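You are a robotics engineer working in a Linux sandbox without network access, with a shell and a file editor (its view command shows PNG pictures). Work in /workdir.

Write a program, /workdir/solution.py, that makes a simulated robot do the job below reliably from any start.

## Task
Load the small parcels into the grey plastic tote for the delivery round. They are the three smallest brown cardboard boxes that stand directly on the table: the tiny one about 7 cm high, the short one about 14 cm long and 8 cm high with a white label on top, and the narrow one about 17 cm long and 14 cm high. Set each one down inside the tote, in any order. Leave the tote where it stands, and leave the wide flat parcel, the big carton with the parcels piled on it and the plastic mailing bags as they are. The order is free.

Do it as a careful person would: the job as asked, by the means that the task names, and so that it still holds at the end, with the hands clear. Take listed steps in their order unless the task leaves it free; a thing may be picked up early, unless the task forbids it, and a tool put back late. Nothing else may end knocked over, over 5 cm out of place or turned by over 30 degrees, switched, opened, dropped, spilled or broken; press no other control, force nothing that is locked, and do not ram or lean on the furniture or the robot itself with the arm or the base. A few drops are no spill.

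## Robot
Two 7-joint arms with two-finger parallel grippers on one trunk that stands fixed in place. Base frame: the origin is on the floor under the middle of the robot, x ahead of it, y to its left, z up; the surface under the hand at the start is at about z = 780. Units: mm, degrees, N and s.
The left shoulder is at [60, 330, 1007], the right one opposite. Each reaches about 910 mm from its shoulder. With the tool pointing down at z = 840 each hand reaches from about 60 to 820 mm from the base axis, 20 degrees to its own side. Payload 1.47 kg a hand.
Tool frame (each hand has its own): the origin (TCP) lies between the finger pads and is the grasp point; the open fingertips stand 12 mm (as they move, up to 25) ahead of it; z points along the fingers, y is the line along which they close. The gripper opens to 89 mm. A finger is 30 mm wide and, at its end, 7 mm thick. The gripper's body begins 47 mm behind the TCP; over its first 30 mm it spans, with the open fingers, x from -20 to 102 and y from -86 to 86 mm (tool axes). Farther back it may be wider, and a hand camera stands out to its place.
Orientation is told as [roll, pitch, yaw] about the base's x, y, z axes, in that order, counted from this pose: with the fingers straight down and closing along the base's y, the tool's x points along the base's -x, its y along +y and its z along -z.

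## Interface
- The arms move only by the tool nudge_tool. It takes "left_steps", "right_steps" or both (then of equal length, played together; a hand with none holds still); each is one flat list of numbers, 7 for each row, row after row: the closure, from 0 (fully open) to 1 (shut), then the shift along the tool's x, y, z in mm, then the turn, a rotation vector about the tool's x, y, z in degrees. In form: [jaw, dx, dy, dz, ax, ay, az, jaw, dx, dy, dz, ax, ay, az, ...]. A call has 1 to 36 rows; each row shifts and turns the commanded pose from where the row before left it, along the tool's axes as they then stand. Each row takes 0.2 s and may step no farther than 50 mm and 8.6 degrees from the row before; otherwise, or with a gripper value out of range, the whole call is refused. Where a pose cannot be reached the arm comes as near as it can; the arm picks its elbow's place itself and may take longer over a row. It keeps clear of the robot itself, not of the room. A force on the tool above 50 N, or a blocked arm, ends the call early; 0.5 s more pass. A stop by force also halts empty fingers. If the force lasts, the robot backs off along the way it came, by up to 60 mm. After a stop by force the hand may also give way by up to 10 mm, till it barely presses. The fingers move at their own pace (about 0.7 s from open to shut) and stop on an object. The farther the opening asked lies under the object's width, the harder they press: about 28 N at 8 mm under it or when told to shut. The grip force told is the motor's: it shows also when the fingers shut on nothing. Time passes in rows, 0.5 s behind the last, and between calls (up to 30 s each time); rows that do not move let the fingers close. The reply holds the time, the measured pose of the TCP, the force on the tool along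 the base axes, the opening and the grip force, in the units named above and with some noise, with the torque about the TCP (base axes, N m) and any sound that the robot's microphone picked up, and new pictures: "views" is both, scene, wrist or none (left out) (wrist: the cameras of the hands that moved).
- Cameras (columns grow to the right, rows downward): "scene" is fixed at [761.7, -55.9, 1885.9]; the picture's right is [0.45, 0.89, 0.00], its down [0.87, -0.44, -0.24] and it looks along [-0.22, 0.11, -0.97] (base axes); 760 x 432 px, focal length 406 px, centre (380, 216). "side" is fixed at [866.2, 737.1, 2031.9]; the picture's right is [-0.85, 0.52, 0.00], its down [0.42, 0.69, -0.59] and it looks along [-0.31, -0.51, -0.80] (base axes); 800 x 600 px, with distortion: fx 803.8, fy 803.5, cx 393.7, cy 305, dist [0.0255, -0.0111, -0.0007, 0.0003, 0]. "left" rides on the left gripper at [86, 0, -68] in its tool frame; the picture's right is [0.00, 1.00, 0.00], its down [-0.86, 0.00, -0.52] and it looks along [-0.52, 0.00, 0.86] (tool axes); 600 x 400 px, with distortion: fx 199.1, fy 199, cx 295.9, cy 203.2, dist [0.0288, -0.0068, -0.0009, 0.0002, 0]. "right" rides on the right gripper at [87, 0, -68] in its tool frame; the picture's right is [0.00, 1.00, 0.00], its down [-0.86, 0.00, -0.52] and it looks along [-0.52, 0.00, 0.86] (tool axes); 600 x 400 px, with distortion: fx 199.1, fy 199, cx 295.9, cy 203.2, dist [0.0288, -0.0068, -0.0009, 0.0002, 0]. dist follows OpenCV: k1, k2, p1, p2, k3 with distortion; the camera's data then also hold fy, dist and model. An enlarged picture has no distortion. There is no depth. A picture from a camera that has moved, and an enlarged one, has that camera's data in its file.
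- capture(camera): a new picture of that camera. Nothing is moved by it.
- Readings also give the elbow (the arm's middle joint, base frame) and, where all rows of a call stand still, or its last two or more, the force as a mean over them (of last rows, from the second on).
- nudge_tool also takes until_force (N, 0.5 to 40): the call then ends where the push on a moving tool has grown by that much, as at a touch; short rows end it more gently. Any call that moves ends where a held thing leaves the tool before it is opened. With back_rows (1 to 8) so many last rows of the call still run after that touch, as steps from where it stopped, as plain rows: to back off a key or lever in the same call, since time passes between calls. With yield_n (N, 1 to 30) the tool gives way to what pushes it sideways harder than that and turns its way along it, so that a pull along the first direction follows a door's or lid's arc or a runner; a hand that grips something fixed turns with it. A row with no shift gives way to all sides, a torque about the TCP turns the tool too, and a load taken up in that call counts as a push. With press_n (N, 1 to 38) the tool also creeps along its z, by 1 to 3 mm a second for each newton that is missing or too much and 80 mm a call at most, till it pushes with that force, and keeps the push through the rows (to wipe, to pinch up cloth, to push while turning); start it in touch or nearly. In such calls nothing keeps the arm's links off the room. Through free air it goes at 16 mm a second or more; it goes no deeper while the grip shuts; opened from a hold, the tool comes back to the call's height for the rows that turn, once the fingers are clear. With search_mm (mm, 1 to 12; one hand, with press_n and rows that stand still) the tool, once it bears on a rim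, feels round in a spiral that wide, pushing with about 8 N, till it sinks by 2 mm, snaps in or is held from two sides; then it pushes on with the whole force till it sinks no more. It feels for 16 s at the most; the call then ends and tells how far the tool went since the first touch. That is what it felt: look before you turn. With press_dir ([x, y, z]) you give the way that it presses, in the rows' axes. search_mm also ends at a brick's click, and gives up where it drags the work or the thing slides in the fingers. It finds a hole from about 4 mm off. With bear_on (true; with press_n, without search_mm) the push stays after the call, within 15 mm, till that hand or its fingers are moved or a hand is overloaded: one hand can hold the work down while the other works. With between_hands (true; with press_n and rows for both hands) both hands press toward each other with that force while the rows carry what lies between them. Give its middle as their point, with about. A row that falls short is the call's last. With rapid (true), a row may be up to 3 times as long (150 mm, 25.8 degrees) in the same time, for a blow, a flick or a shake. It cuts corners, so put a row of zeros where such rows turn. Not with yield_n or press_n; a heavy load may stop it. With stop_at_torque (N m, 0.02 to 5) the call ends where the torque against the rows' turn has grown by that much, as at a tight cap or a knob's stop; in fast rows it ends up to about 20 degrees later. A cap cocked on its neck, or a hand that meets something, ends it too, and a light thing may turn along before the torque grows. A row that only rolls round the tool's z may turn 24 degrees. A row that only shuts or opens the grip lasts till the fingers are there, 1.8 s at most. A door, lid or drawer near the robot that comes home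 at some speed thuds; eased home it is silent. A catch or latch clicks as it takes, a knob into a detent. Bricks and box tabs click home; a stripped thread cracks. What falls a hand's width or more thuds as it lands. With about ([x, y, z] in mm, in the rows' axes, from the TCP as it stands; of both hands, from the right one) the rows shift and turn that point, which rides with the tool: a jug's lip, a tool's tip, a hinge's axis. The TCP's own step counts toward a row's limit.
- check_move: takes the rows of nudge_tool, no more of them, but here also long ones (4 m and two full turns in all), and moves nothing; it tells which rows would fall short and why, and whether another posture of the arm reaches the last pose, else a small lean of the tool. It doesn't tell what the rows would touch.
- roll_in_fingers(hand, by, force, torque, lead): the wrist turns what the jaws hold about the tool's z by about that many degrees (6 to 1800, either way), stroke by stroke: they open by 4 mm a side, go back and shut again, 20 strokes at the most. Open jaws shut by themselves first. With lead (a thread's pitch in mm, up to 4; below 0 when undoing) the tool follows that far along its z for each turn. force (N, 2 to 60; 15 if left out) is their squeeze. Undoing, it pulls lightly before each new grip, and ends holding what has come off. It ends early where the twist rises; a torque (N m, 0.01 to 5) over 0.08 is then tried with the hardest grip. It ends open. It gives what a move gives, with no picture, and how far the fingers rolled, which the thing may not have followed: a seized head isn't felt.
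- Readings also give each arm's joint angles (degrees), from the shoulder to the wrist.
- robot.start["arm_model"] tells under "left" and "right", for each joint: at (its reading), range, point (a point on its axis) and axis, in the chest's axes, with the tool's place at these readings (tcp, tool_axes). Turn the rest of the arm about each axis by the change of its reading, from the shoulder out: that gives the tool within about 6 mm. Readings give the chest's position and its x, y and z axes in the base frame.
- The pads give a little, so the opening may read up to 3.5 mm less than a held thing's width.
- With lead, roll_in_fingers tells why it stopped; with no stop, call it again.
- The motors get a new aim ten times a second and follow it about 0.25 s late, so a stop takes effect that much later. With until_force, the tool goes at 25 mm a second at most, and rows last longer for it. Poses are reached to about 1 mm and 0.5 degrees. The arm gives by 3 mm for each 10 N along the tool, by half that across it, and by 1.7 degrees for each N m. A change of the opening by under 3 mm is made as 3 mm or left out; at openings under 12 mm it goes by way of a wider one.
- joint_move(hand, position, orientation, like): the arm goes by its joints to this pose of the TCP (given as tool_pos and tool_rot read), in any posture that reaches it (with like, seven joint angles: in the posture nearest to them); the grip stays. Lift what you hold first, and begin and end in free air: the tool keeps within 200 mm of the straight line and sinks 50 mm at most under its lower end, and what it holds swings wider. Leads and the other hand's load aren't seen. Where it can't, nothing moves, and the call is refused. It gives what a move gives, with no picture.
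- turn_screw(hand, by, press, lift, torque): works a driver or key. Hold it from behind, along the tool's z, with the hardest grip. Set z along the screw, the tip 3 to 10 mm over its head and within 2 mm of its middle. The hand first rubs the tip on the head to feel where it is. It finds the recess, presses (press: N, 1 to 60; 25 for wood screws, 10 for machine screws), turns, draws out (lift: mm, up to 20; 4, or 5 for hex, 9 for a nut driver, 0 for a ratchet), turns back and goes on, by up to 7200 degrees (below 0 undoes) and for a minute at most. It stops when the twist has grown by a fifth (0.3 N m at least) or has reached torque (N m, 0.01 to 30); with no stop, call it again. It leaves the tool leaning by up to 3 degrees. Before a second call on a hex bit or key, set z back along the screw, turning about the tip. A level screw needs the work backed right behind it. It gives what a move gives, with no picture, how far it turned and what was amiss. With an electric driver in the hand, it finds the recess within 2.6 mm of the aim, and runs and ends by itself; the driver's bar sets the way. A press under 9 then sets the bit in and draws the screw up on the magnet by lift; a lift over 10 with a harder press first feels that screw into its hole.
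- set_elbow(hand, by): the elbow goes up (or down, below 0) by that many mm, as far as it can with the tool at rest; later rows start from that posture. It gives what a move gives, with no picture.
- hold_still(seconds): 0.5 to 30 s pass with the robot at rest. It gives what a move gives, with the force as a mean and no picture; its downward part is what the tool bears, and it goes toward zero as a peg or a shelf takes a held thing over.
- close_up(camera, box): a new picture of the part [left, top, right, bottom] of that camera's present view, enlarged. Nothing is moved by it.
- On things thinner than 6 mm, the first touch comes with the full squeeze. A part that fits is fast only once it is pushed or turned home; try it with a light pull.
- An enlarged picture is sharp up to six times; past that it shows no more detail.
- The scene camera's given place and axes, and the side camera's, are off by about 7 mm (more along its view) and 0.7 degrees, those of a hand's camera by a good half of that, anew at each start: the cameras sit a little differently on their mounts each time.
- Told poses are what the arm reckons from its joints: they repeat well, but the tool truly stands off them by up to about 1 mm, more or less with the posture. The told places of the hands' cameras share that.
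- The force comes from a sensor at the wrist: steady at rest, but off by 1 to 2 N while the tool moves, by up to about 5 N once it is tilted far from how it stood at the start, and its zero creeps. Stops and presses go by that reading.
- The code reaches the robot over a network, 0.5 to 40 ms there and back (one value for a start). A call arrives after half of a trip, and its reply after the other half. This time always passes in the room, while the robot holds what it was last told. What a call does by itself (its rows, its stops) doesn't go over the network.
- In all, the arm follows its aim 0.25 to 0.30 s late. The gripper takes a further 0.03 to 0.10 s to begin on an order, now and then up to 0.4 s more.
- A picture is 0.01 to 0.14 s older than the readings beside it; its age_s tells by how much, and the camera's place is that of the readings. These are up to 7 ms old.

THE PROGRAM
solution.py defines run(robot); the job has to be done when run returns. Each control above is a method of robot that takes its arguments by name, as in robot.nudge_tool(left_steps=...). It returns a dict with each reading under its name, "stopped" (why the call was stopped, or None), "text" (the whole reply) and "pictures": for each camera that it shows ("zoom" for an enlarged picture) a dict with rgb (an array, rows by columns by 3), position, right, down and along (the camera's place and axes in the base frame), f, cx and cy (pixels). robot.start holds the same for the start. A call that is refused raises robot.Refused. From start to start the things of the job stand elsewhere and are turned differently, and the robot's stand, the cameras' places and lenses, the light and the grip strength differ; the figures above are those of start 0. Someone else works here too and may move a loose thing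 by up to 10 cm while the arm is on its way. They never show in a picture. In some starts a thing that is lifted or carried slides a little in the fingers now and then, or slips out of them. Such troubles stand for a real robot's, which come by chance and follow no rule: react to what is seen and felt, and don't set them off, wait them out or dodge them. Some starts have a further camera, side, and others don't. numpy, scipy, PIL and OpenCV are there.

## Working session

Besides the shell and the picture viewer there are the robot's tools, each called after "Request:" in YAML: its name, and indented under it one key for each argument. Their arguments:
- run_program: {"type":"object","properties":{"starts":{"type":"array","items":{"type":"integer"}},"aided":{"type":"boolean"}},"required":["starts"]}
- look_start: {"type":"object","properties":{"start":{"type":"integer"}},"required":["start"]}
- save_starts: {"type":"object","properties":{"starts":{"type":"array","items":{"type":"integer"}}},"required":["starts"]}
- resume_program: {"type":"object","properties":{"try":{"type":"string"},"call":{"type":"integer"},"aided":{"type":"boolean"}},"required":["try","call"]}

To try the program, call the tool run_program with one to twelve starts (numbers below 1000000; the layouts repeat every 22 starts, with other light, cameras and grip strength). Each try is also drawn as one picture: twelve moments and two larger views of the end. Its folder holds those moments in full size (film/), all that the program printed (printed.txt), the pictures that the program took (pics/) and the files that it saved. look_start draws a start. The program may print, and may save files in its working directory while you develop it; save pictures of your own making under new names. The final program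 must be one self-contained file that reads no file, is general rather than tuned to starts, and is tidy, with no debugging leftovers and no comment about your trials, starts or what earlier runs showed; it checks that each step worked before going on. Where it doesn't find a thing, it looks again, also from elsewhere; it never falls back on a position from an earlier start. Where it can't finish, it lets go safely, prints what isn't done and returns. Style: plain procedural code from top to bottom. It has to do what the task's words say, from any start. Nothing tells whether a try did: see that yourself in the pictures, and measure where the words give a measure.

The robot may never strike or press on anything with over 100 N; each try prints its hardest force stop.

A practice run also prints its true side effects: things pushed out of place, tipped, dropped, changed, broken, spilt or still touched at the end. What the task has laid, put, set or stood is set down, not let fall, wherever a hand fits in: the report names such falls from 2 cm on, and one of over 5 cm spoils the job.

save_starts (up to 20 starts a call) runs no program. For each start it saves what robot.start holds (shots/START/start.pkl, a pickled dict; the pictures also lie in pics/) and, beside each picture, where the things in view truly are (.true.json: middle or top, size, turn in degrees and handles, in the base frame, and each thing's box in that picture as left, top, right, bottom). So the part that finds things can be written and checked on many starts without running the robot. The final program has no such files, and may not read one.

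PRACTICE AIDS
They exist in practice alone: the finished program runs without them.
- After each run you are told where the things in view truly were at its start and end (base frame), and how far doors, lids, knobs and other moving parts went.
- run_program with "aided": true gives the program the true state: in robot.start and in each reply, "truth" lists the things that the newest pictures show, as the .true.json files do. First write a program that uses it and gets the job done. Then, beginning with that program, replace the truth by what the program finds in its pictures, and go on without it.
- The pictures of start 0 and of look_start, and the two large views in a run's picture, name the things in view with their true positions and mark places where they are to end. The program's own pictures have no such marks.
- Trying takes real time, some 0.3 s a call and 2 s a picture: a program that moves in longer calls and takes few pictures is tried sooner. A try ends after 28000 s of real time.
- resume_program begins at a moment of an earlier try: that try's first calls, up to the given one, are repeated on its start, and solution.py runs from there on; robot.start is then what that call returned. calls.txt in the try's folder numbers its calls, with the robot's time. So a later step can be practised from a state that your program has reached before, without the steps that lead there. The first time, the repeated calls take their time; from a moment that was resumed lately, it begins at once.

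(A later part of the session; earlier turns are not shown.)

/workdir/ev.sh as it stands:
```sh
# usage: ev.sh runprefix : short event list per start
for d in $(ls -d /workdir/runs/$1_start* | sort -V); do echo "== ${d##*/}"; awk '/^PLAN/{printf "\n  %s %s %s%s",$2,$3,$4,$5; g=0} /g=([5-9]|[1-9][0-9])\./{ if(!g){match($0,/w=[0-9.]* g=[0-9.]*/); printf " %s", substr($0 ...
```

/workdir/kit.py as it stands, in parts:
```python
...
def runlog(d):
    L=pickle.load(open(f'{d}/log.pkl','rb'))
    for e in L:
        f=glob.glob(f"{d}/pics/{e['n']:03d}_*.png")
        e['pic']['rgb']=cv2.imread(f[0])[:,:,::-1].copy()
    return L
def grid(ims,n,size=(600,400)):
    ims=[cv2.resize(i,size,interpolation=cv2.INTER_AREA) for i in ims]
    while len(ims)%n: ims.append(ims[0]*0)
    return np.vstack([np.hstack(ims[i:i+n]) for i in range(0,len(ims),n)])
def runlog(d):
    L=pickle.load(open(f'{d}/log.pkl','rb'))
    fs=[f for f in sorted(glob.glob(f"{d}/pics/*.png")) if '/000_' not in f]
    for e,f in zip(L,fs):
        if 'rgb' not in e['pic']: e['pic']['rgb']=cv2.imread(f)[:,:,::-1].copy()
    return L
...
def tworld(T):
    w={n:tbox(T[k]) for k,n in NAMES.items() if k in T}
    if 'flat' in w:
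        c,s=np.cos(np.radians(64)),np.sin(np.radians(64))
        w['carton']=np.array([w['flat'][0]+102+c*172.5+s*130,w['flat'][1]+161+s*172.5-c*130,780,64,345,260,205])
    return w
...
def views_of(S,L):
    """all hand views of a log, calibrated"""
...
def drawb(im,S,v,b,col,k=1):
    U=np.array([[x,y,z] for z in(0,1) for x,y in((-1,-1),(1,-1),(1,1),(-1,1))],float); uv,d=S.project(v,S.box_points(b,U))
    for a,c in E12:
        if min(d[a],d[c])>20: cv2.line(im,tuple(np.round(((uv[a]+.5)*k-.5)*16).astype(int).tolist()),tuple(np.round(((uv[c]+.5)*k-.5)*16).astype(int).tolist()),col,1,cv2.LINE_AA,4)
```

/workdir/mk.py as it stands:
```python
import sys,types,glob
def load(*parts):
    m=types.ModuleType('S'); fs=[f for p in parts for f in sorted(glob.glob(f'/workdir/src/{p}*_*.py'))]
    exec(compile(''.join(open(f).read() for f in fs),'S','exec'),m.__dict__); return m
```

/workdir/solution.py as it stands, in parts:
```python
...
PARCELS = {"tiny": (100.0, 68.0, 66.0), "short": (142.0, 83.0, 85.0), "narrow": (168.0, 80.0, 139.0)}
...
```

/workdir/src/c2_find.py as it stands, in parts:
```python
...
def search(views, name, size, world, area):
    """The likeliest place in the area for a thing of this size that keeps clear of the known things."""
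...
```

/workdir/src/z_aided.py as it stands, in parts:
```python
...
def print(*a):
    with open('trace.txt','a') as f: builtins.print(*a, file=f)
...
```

```bash
cd /workdir && ls runs/ runs/008_start19 && cat runs/008_start19/calls.txt | head -30 && cut -c1-330 runs/008_start19/trace.txt | head -70
```

```text
runs/:
003_start0
004_start0
005_start0
005_start1
005_start2
005_start3
006_start0
006_start2
006_start3
006_start4
007_start2
007_start3
007_start4
007_start5
007_start6
007_start7
007_start8
007_start9
008_start10
008_start11
008_start12
008_start13
008_start14
008_start15
008_start16
008_start18
008_start19
008_start20
008_start21
008_start8

runs/008_start19:
calls.txt
film
film.png
log.pkl
pics
printed.txt
solution.py
trace.txt
1 7.2 s nudge_tool
2 13.0 s nudge_tool
3 13.0 s capture
4 16.0 s nudge_tool
5 16.0 s capture
6 19.0 s nudge_tool
7 19.0 s capture
8 21.2 s nudge_tool
9 21.2 s capture
10 24.4 s nudge_tool
11 24.4 s capture
12 32.2 s nudge_tool
13 33.1 s set_elbow
14 33.1 s capture
15 34.9 s nudge_tool
16 34.9 s capture
17 34.9 s close_up
18 38.7 s nudge_tool
19 40.0 s nudge_tool
20 40.0 s capture
21 42.8 s nudge_tool
22 47.0 s nudge_tool
23 47.0 s capture
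24 47.0 s capture
25 48.5 s nudge_tool
26 49.9 s nudge_tool
27 51.8 s nudge_tool
28 53.1 s nudge_tool
29 54.5 s nudge_tool
30 54.5 s capture
  [7.2] right n=33 {} pose=[330.3, -600.4, 1200.3, -45.0, -0.1] w=89.0 g=0.0 F=[-0.2, -0.1, -0.2] T=[0.02, -0.03, 0.0] q=[6, -18, -39, 91, -11, 103, 11] stop=
  [13.0] left n=26 {} pose=[560.2, 169.5, 1200.5, -24.9, 35.3] w=89.0 g=0.0 F=[0.4, 0.7, 0.5] T=[-0.08, 0.07, -0.11] q=[10, -15, 5, 109, 9, 52, -13] stop=
  [16.0] left n=12 {} pose=[330.9, 501.3, 1201.1, 29.9, 0.0] w=89.0 g=0.1 F=[0.2, 0.0, 0.4] T=[0.01, 0.04, 0.0] q=[-12, -25, -13, 101, -6, 103, 4] stop=
  [19.0] right n=12 {} pose=[420.2, -249.6, 1200.2, -0.2, 25.0] w=89.0 g=0.1 F=[-0.1, 0.1, 0.0] T=[0.0, 0.0, -0.03] q=[25, -37, -5, 119, -12, 74, 22] stop=
  [21.2] right n=8 {} pose=[600.1, -319.9, 1200.2, 15.0, 40.0] w=89.0 g=0.0 F=[0.3, 0.2, -0.3] T=[0.01, 0.02, -0.08] q=[32, -17, -29, 111, 1, 45, -15] stop=
  [24.4] right n=13 {} pose=[558.8, 59.7, 1201.5, 0.2, 34.9] w=89.0 g=0.0 F=[0.1, 0.4, 0.1] T=[-0.02, 0.04, -0.07] q=[38, 14, 10, 73, -29, 70, 51] stop=
PLAN tiny right (180, 35, np.float64(20.0)) [373.0, -135.0, 784.0, 289.0, 100.0, 68.0, 66.0] 6.8 8.8 cpu 2.8
  [32.2] right n=22 {} pose=[814.1, -216.5, 976.5, 69.1, 35.4] w=81.9 g=0.1 F=[-0.2, 0.1, -0.3] T=[0.02, -0.02, -0.08] q=[3, 60, -14, 33, 46, 77, -78] stop=
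  [33.1] right n=0 {'elbow': ([340.0, -326.0, 1107.0], [340.0, -326.0, 1107.0])} pose=[814.1, -216.5, 976.3, 69.2, 35.4] w=81.9 g=0.2 F=[-0.3, 0.1, -0.4] T=[0.03, -0.05, -0.09] q=[3, 60, -14, 33, 46, 77, -78] stop=
     TEXT ['right hand out of reach, approached as far as the arm can: row 1']
  [34.9] right n=6 {} pose=[815.5, -216.5, 877.8, 68.8, 35.2] w=81.9 g=0.1 F=[0.0, 0.2, -0.3] T=[0.01, 0.01, -0.06] q=[6, 62, -16, 46, 51, 68, -86] stop=
  [38.7] right n=16 {'until_force': 6} pose=[815.1, -216.4, 830.0, 68.8, 34.8] w=81.9 g=0.1 F=[0.0, 0.0, -0.3] T=[0.04, 0.01, -0.06] q=[7, 65, -15, 48, 52, 64, -89] stop=
  [40.0] right n=3 {} pose=[815.1, -216.4, 830.3, 68.8, 34.8] w=67.8 g=22.7 F=[0.0, 0.1, 0.2] T=[0.0, 0.01, -0.07] q=[7, 65, -15, 48, 52, 64, -89] stop=
  [42.8] right n=11 {} pose=[814.3, -217.0, 1054.4, 69.0, 38.4] w=67.8 g=22.8 F=[0.0, 0.2, -1.1] T=[0.01, 0.02, -0.07] q=[3, 56, -13, 31, 47, 78, -78] stop=
  [47.0] right n=18 {} pose=[379.7, -153.8, 1053.3, 109.1, 34.7] w=67.8 g=23.2 F=[-0.4, -0.2, -1.1] T=[0.03, -0.04, -0.07] q=[24, -22, -13, 129, 30, 79, -105] stop=
TILTED {'name': 'tiny parcel', 'centre': [373.0, -134.0, 1001.0], 'size': [100.0, 68.0, 66.0], 'yaw': -72.0, 'tilt': 9, 'foot_top_z': [960.0, 1041.0]}
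TILTED {'name': 'tiny parcel', 'centre': [373.0, -134.0, 1001.0], 'size': [100.0, 68.0, 66.0], 'yaw': -72.0, 'tilt': 9, 'foot_top_z': [960.0, 1041.0]}
TOTE MOVED [-99.  -7.   0.  16.   0.   0.   0.]
  [48.5] right n=13 {'until_force': 6} pose=[379.6, -154.6, 1041.9, 109.0, 34.9] w=67.8 g=22.7 F=[0.1, -0.2, 0.4] T=[-0.01, -0.1, -0.07] q=[24, -22, -13, 131, 30, 78, -106] stop=stopped in row 2 (right hand): the force on the tool changed by as much as was asked; the commanded pose now lies on the row's lin
LANDED 208.1500000000001
  [49.9] right n=3 {} pose=[379.8, -153.6, 1041.9, 109.0, 34.9] w=82.6 g=0.0 F=[-0.1, 0.0, -0.3] T=[0.02, -0.01, -0.03] q=[24, -22, -13, 131, 30, 77, -106] stop=
     TEXT ['heard: thud']
  [51.8] right n=7 {} pose=[379.4, -153.6, 1092.4, 109.0, 34.9] w=82.6 g=0.0 F=[-0.2, -0.2, -0.2] T=[0.04, -0.01, -0.05] q=[24, -22, -13, 124, 30, 84, -102] stop=
  [53.1] right n=4 {} pose=[380.2, -153.8, 1119.2, 109.0, 34.7] w=82.6 g=0.0 F=[-0.1, -0.2, 0.0] T=[0.04, 0.01, -0.04] q=[24, -22, -14, 118, 29, 88, -100] stop=
  [54.5] right n=3 {} pose=[380.0, -153.8, 1119.5, 109.0, 34.7] w=89.0 g=0.2 F=[0.1, 0.1, -0.1] T=[0.0, 0.02, -0.03] q=[24, -22, -14, 118, 29, 88, -100] stop=
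TILTED {'name': 'tiny parcel', 'centre': [528.0, -15.0, 813.0], 'size': [100.0, 68.0, 66.0], 'yaw': 19.0, 'tilt': 180, 'foot_top_z': [780.0, 846.0]}
PLACED off by [155.0, 119.8, -4.0, -270.0, 0.0, 0.0, 0.0]
TILTED {'name': 'tiny parcel', 'centre': [528.0, -15.0, 813.0], 'size': [100.0, 68.0, 66.0], 'yaw': 19.0, 'tilt': 180, 'foot_top_z': [780.0, 846.0]}
PLAN short right (0, 0, np.float64(0.0)) [221.0, -205.0, 784.0, 305.0, 142.0, 83.0, 85.0] 0.0 0.1 cpu 0.7
  [62.6] right n=34 {} pose=[699.3, -59.5, 995.8, -72.7, -0.6] w=89.0 g=0.1 F=[-0.1, -0.2, 0.0] T=[0.03, -0.01, -0.01] q=[17, 52, 16, 37, -13, 88, 100] stop=
     TEXT ['the right upper arm leant on something, up to 16 N']
  [63.5] right n=0 {'elbow': ([305.1, -239.9, 1149.1], [305.1, -239.9, 1149.1])} pose=[699.3, -59.4, 995.7, -72.7, -0.6] w=89.0 g=0.1 F=[-0.2, -0.1, -0.1] T=[0.01, -0.04, 0.0] q=[17, 52, 16, 37, -13, 88, 100] stop=
     TEXT ['right hand out of reach, approached as far as the arm can: row 1']
TILTED {'name': 'tiny parcel', 'centre': [528.0, -15.0, 813.0], 'size': [100.0, 68.0, 66.0], 'yaw': 19.0, 'tilt': 180, 'foot_top_z': [780.0, 846.0]}
  [65.3] right n=6 {} pose=[698.8, -60.5, 897.0, -73.1, -0.1] w=89.0 g=0.0 F=[0.1, 0.0, 0.1] T=[0.0, 0.01, 0.0] q=[14, 55, 19, 48, -16, 80, 102] stop=
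TILTED {'name': 'tiny parcel', 'centre': [528.0, -15.0, 813.0], 'size': [100.0, 68.0, 66.0], 'yaw': 19.0, 'tilt': 180, 'foot_top_z': [780.0, 846.0]}
  [69.5] right n=18 {'until_force': 6} pose=[698.5, -60.6, 839.6, -73.1, 0.1] w=89.0 g=0.1 F=[-0.5, -0.3, 0.4] T=[0.05, -0.07, 0.0] q=[14, 56, 18, 56, -16, 70, 103] stop=
  [70.9] right n=3 {} pose=[698.6, -60.6, 840.1, -73.1, 0.1] w=81.6 g=10.3 F=[-0.6, -0.6, 1.4] T=[0.09, 0.02, 0.02] q=[14, 56, 18, 56, -16, 70, 103] stop=
  [73.7] right n=11 {} pose=[699.8, -59.4, 1064.5, -73.1, -0.8] w=81.6 g=10.0 F=[-0.4, -0.4, -0.9] T=[0.06, -0.04, -0.01] q=[17, 48, 17, 34, -14, 90, 100] stop=
  [77.8] right n=18 {} pose=[221.5, -204.9, 1063.6, -55.1, 0.1] w=81.6 g=9.9 F=[-0.1, -0.1, -0.9] T=[0.01, -0.02, 0.0] q=[10, -58, 15, 142, 13, 95, 74] stop=
     TEXT ['the right upper arm leant on something, up to 9 N']
TILTED {'name': 'tiny parcel', 'centre': [528.0, -15.0, 813.0], 'size': [100.0, 68.0, 66.0], 'yaw': 19.0, 'tilt': 180, 'foot_top_z': [780.0, 846.0]}
TILTED {'name': 'tiny parcel', 'centre': [528.0, -15.0, 813.0], 'size': [100.0, 68.0, 66.0], 'yaw': 19.0, 'tilt': 180, 'foot_top_z': [780.0, 846.0]}
TOTE MOVED [ 6. -1.  0. -1.  0.  0.  0.]
  [86.6] right n=13 {'until_force': 6} pose=[220.3, -205.4, 873.7, -55.1, 0.1] w=81.6 g=10.3 F=[-0.4, 0.3, -0.9] T=[-0.05, -0.06, 0.01] q=[15, -59, 26, 173, 24, 65, 74] stop=
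  [89.0] right n=19 {'until_force': 4} pose=[220.7, -205.4, 857.3, -54.5, -0.2] w=81.6 g=10.4 F=[-0.1, 0.0, -0.2] T=[-0.03, -0.02, 0.01] q=[16, -57, 26, 175, 26, 61, 73] stop=stopped in row 9 (right hand): the force on the tool changed by as much as was asked; the commanded pose now lies on the row's lin
LANDED 13.299999999999955
  [90.3] right n=3 {} pose=[220.7, -205.4, 857.3, -54.5, -0.2] w=89.0 g=0.0 F=[-0.1, 0.0, 0.3] T=[0.0, -0.02, 0.0] q=[16, -57, 26, 175, 26, 61, 73] stop=
  [92.3] right n=7 {} pose=[220.6, -205.9, 907.6, -54.5, -0.2] w=89.0 g=0.0 F=[-0.2, 0.0, -0.2] T=[0.0, -0.04, 0.0] q=[14, -62, 22, 169, 21, 72, 73] stop=
  [94.5] right n=8 {} pose=[221.4, -204.0, 1120.1, -54.6, 0.1] w=89.0 g=0.0 F=[-0.2, -0.1, -0.2] T=[0.02, -0.03, 0.0] q=[8, -54, 14, 131, 11, 102, 74] stop=
  [95.6] right n=3 {} pose=[221.4, -204.0, 1120.0, -54.6, 0.1] w=89.0 g=0.1 F=[-0.1, -0.1, 0.0] T=[0.01, -0.01, 0.0] q=[8, -54, 14, 131, 11, 102, 74] stop=
TILTED {'name': 'tiny parcel', 'centre': [528.0, -15.0, 813.0], 'size': [100.0, 68.0, 66.0], 'yaw': 19.0, 'tilt': 180, 'foot_top_z': [780.0, 846.0]}
PLACED off by [-1.0, 0.1, -0.5, -360.0, 0.0, 0.0, 0.0]
TILTED {'name': 'tiny parcel', 'centre': [528.0, -15.0, 813.0], 'size': [100.0, 68.0, 66.0], 'yaw': 19.0, 'tilt': 180, 'foot_top_z': [780.0, 846.0]}
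PLAN narrow right (180, 0, np.float64(0.0)) [309.0, -324.0, 784.0, 214.0, 168.0, 80.0, 139.0] 0.1 0.1 cpu 0.2
  [101.8] right n=27 {} pose=[509.0, 120.5, 1049.7, 109.0, 0.4] w=89.0 g=0.0 F=[-0.2, 0.2, 0.0] T=[-0.03, -0.05, 0.0] q=[34, 39, 21, 51, -12, 92, -59] stop=
  [102.7] right n=0 {'elbow': ([232.0, -190.0, 1205.0], [232.0, -190.0, 1205.0])} pose=[509.0, 120.5, 1049.8, 109.0, 0.4] w=89.0 g=0.1 F=[-0.1, 0.3, 0.0] T=[-0.05, -0.03, 0.01] q=[34, 39, 21, 51, -12, 92, -58] stop=
     TEXT ['right hand out of reach, approached as far as the arm can: row 1']
TILTED {'name': 'tiny parcel', 'centre': [528.0, -15.0, 813.0], 'size': [100.0, 68.0, 66.0], 'yaw': 19.0, 'tilt': 180, 'foot_top_z': [780.0, 846.0]}
  [104.5] right n=6 {} pose=[508.0, 120.3, 950.0, 109.0, -0.1] w=89.0 g=0.0 F=[-0.3, -0.1, 0.5] T=[0.02, -0.06, 0.0] q=[31, 36, 21, 72, -13, 75, -57] stop=
TILTED {'name': 'tiny parcel', 'centre': [528.0, -15.0, 813.0], 'size': [100.0, 68.0, 66.0], 'yaw': 19.0, 'tilt': 180, 'foot_top_z': [780.0, 846.0]}
  [108.7] right n=18 {'until_force': 6} pose=[507.7, 120.8, 893.0, 109.0, -0.1] w=89.0 g=0.2 F=[0.0, 0.2, 0.4] T=[-0.04, -0.02, 0.01] q=[31, 38, 20, 78, -14, 66, -56] stop=
  [110.2] right n=3 {} pose=[507.6, 120.7, 892.9, 109.0, -0.1] w=80.0 g=22.9 F=[-0.4, -0.1, 0.7] T=[-0.07, -0.07, -0.04] q=[31, 38, 20, 78, -14, 66, -56] stop=
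  [113.0] right n=11 {} pose=[509.0, 120.8, 1118.7, 109.0, 2.0] w=80.0 g=23.2 F=[-0.1, 0.4, -4.6] T=[-0.06, 0.0, -0.01] q=[38, 41, 20, 34, -14, 101, -60] stop=
  [117.2] right n=18 {} pose=[306.8, -323.5, 1117.2, 33.6, 0.2] w=80.0 g=22.1 F=[-0.1, 0.4, -4.6] T=[-0.06, -0.02, 0.0] q=[4, -44, -1, 128, -1, 95, -31] stop=
TILTED {'name': 'tiny parcel', 'centre': [528.0, -15.0, 813.0], 'size': [100.0, 68.0, 66.0], 'yaw': 19.0, 'tilt': 180, 'foot_top_z': [780.0, 846.0]}
  [126.0] right n=13 {'until_force': 6} pose=[308.2, -325.3, 928.7, 34.1, 0.1] w=80.0 g=23.0 F=[-0.3, 0.6, -4.2] T=[-0.1, -0.05, -0.01] q=[4, -45, -3, 160, -2, 65, -31] stop=
  [129.7] right n=19 {'until_force': 4} pose=[308.3, -325.5, 897.3, 34.1, -0.2] w=80.0 g=22.3 F=[-0.4, 0.1, -2.0] T=[-0.12, 0.14, 0.0] q=[4, -42, -3, 164, -2, 58, -31] stop=stopped in row 16 (right hand): the force on the tool changed by as much as was asked; the commanded pose now lies on the row's li
LANDED -0.7000000000000455
  [131.0] right n=3 {} pose=[308.2, -325.5, 897.3, 34.1, -0.2] w=89.0 g=0.0 F=[-0.6, 0.1, 0.2] T=[-0.02, -0.09, 0.0] q=[4, -42, -3, 164, -2, 58, -31] stop=
```

```bash
cd /workdir && chmod +x ev.sh && grep -H MOVED runs/00[5678]*/trace.txt | cut -c1-150; cat > c10.py <<'E'
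from kit import *
import mk,time,sys; S=mk.load('a','b','c','d','e')
from multiprocessing import Pool
cv2.setNumThreads(1)
def one(d):
    L=runlog(d); V=[v for v in views_of(S,[e for e in L if e['tag'][:4]=='surv']) if v['tag'][:4]=='surv']
    T=tworld([v for v in V if v['tag']=='survey2'][0]['e']['truth']); W={}
    for n,size in [('tote',S.TOTE_SIZE),('flat',S.FLAT_SIZE),('carton',S.CARTON_SIZE)]+[(n,S.PARCELS[n]) for n in('narrow','short','tiny')]:
        b,s=S.search(V,n,size,W,S.TABLE_AREA); W[n]=b.copy()
    b2,s2=S.search(V,n,size,W,S.TABLE_AREA); print(d,b2.round(),s2,W['tiny'].round(),s)
    ims=[]
    for v in V:
        im=cv2.resize(np.clip(v['rgb']*1.2,0,255).astype(np.uint8),None,fx=2,fy=2,interpolation=cv2.INTER_CUBIC)
        for b in W.values(): drawb(im,S,v,b,(0,255,0),2)
        drawb(im,S,v,b2,(255,0,0),2); ims.append(im[:600,250:1000])
    return ims
if __name__=='__main__':
    with Pool(2) as p: R=p.map(one,['runs/007_start6','runs/008_start12','runs/008_start14','runs/008_start13'])
    cv2.imwrite('my/a.png',grid([i for r in R for i in (r[-4:] if len(r)>3 else r+[r[0]*0])],4,(480,384))[:,:,::-1])
E
python c10.py
```

```text
runs/007_start8/trace.txt:TOTE MOVED [  2. -10.   0.  -1.   0.   0.   0.]
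runs/008_start19/trace.txt:TOTE MOVED [-99.  -7.   0.  16.   0.   0.   0.]
runs/008_start19/trace.txt:TOTE MOVED [ 6. -1.  0. -1.  0.  0.  0.]
```

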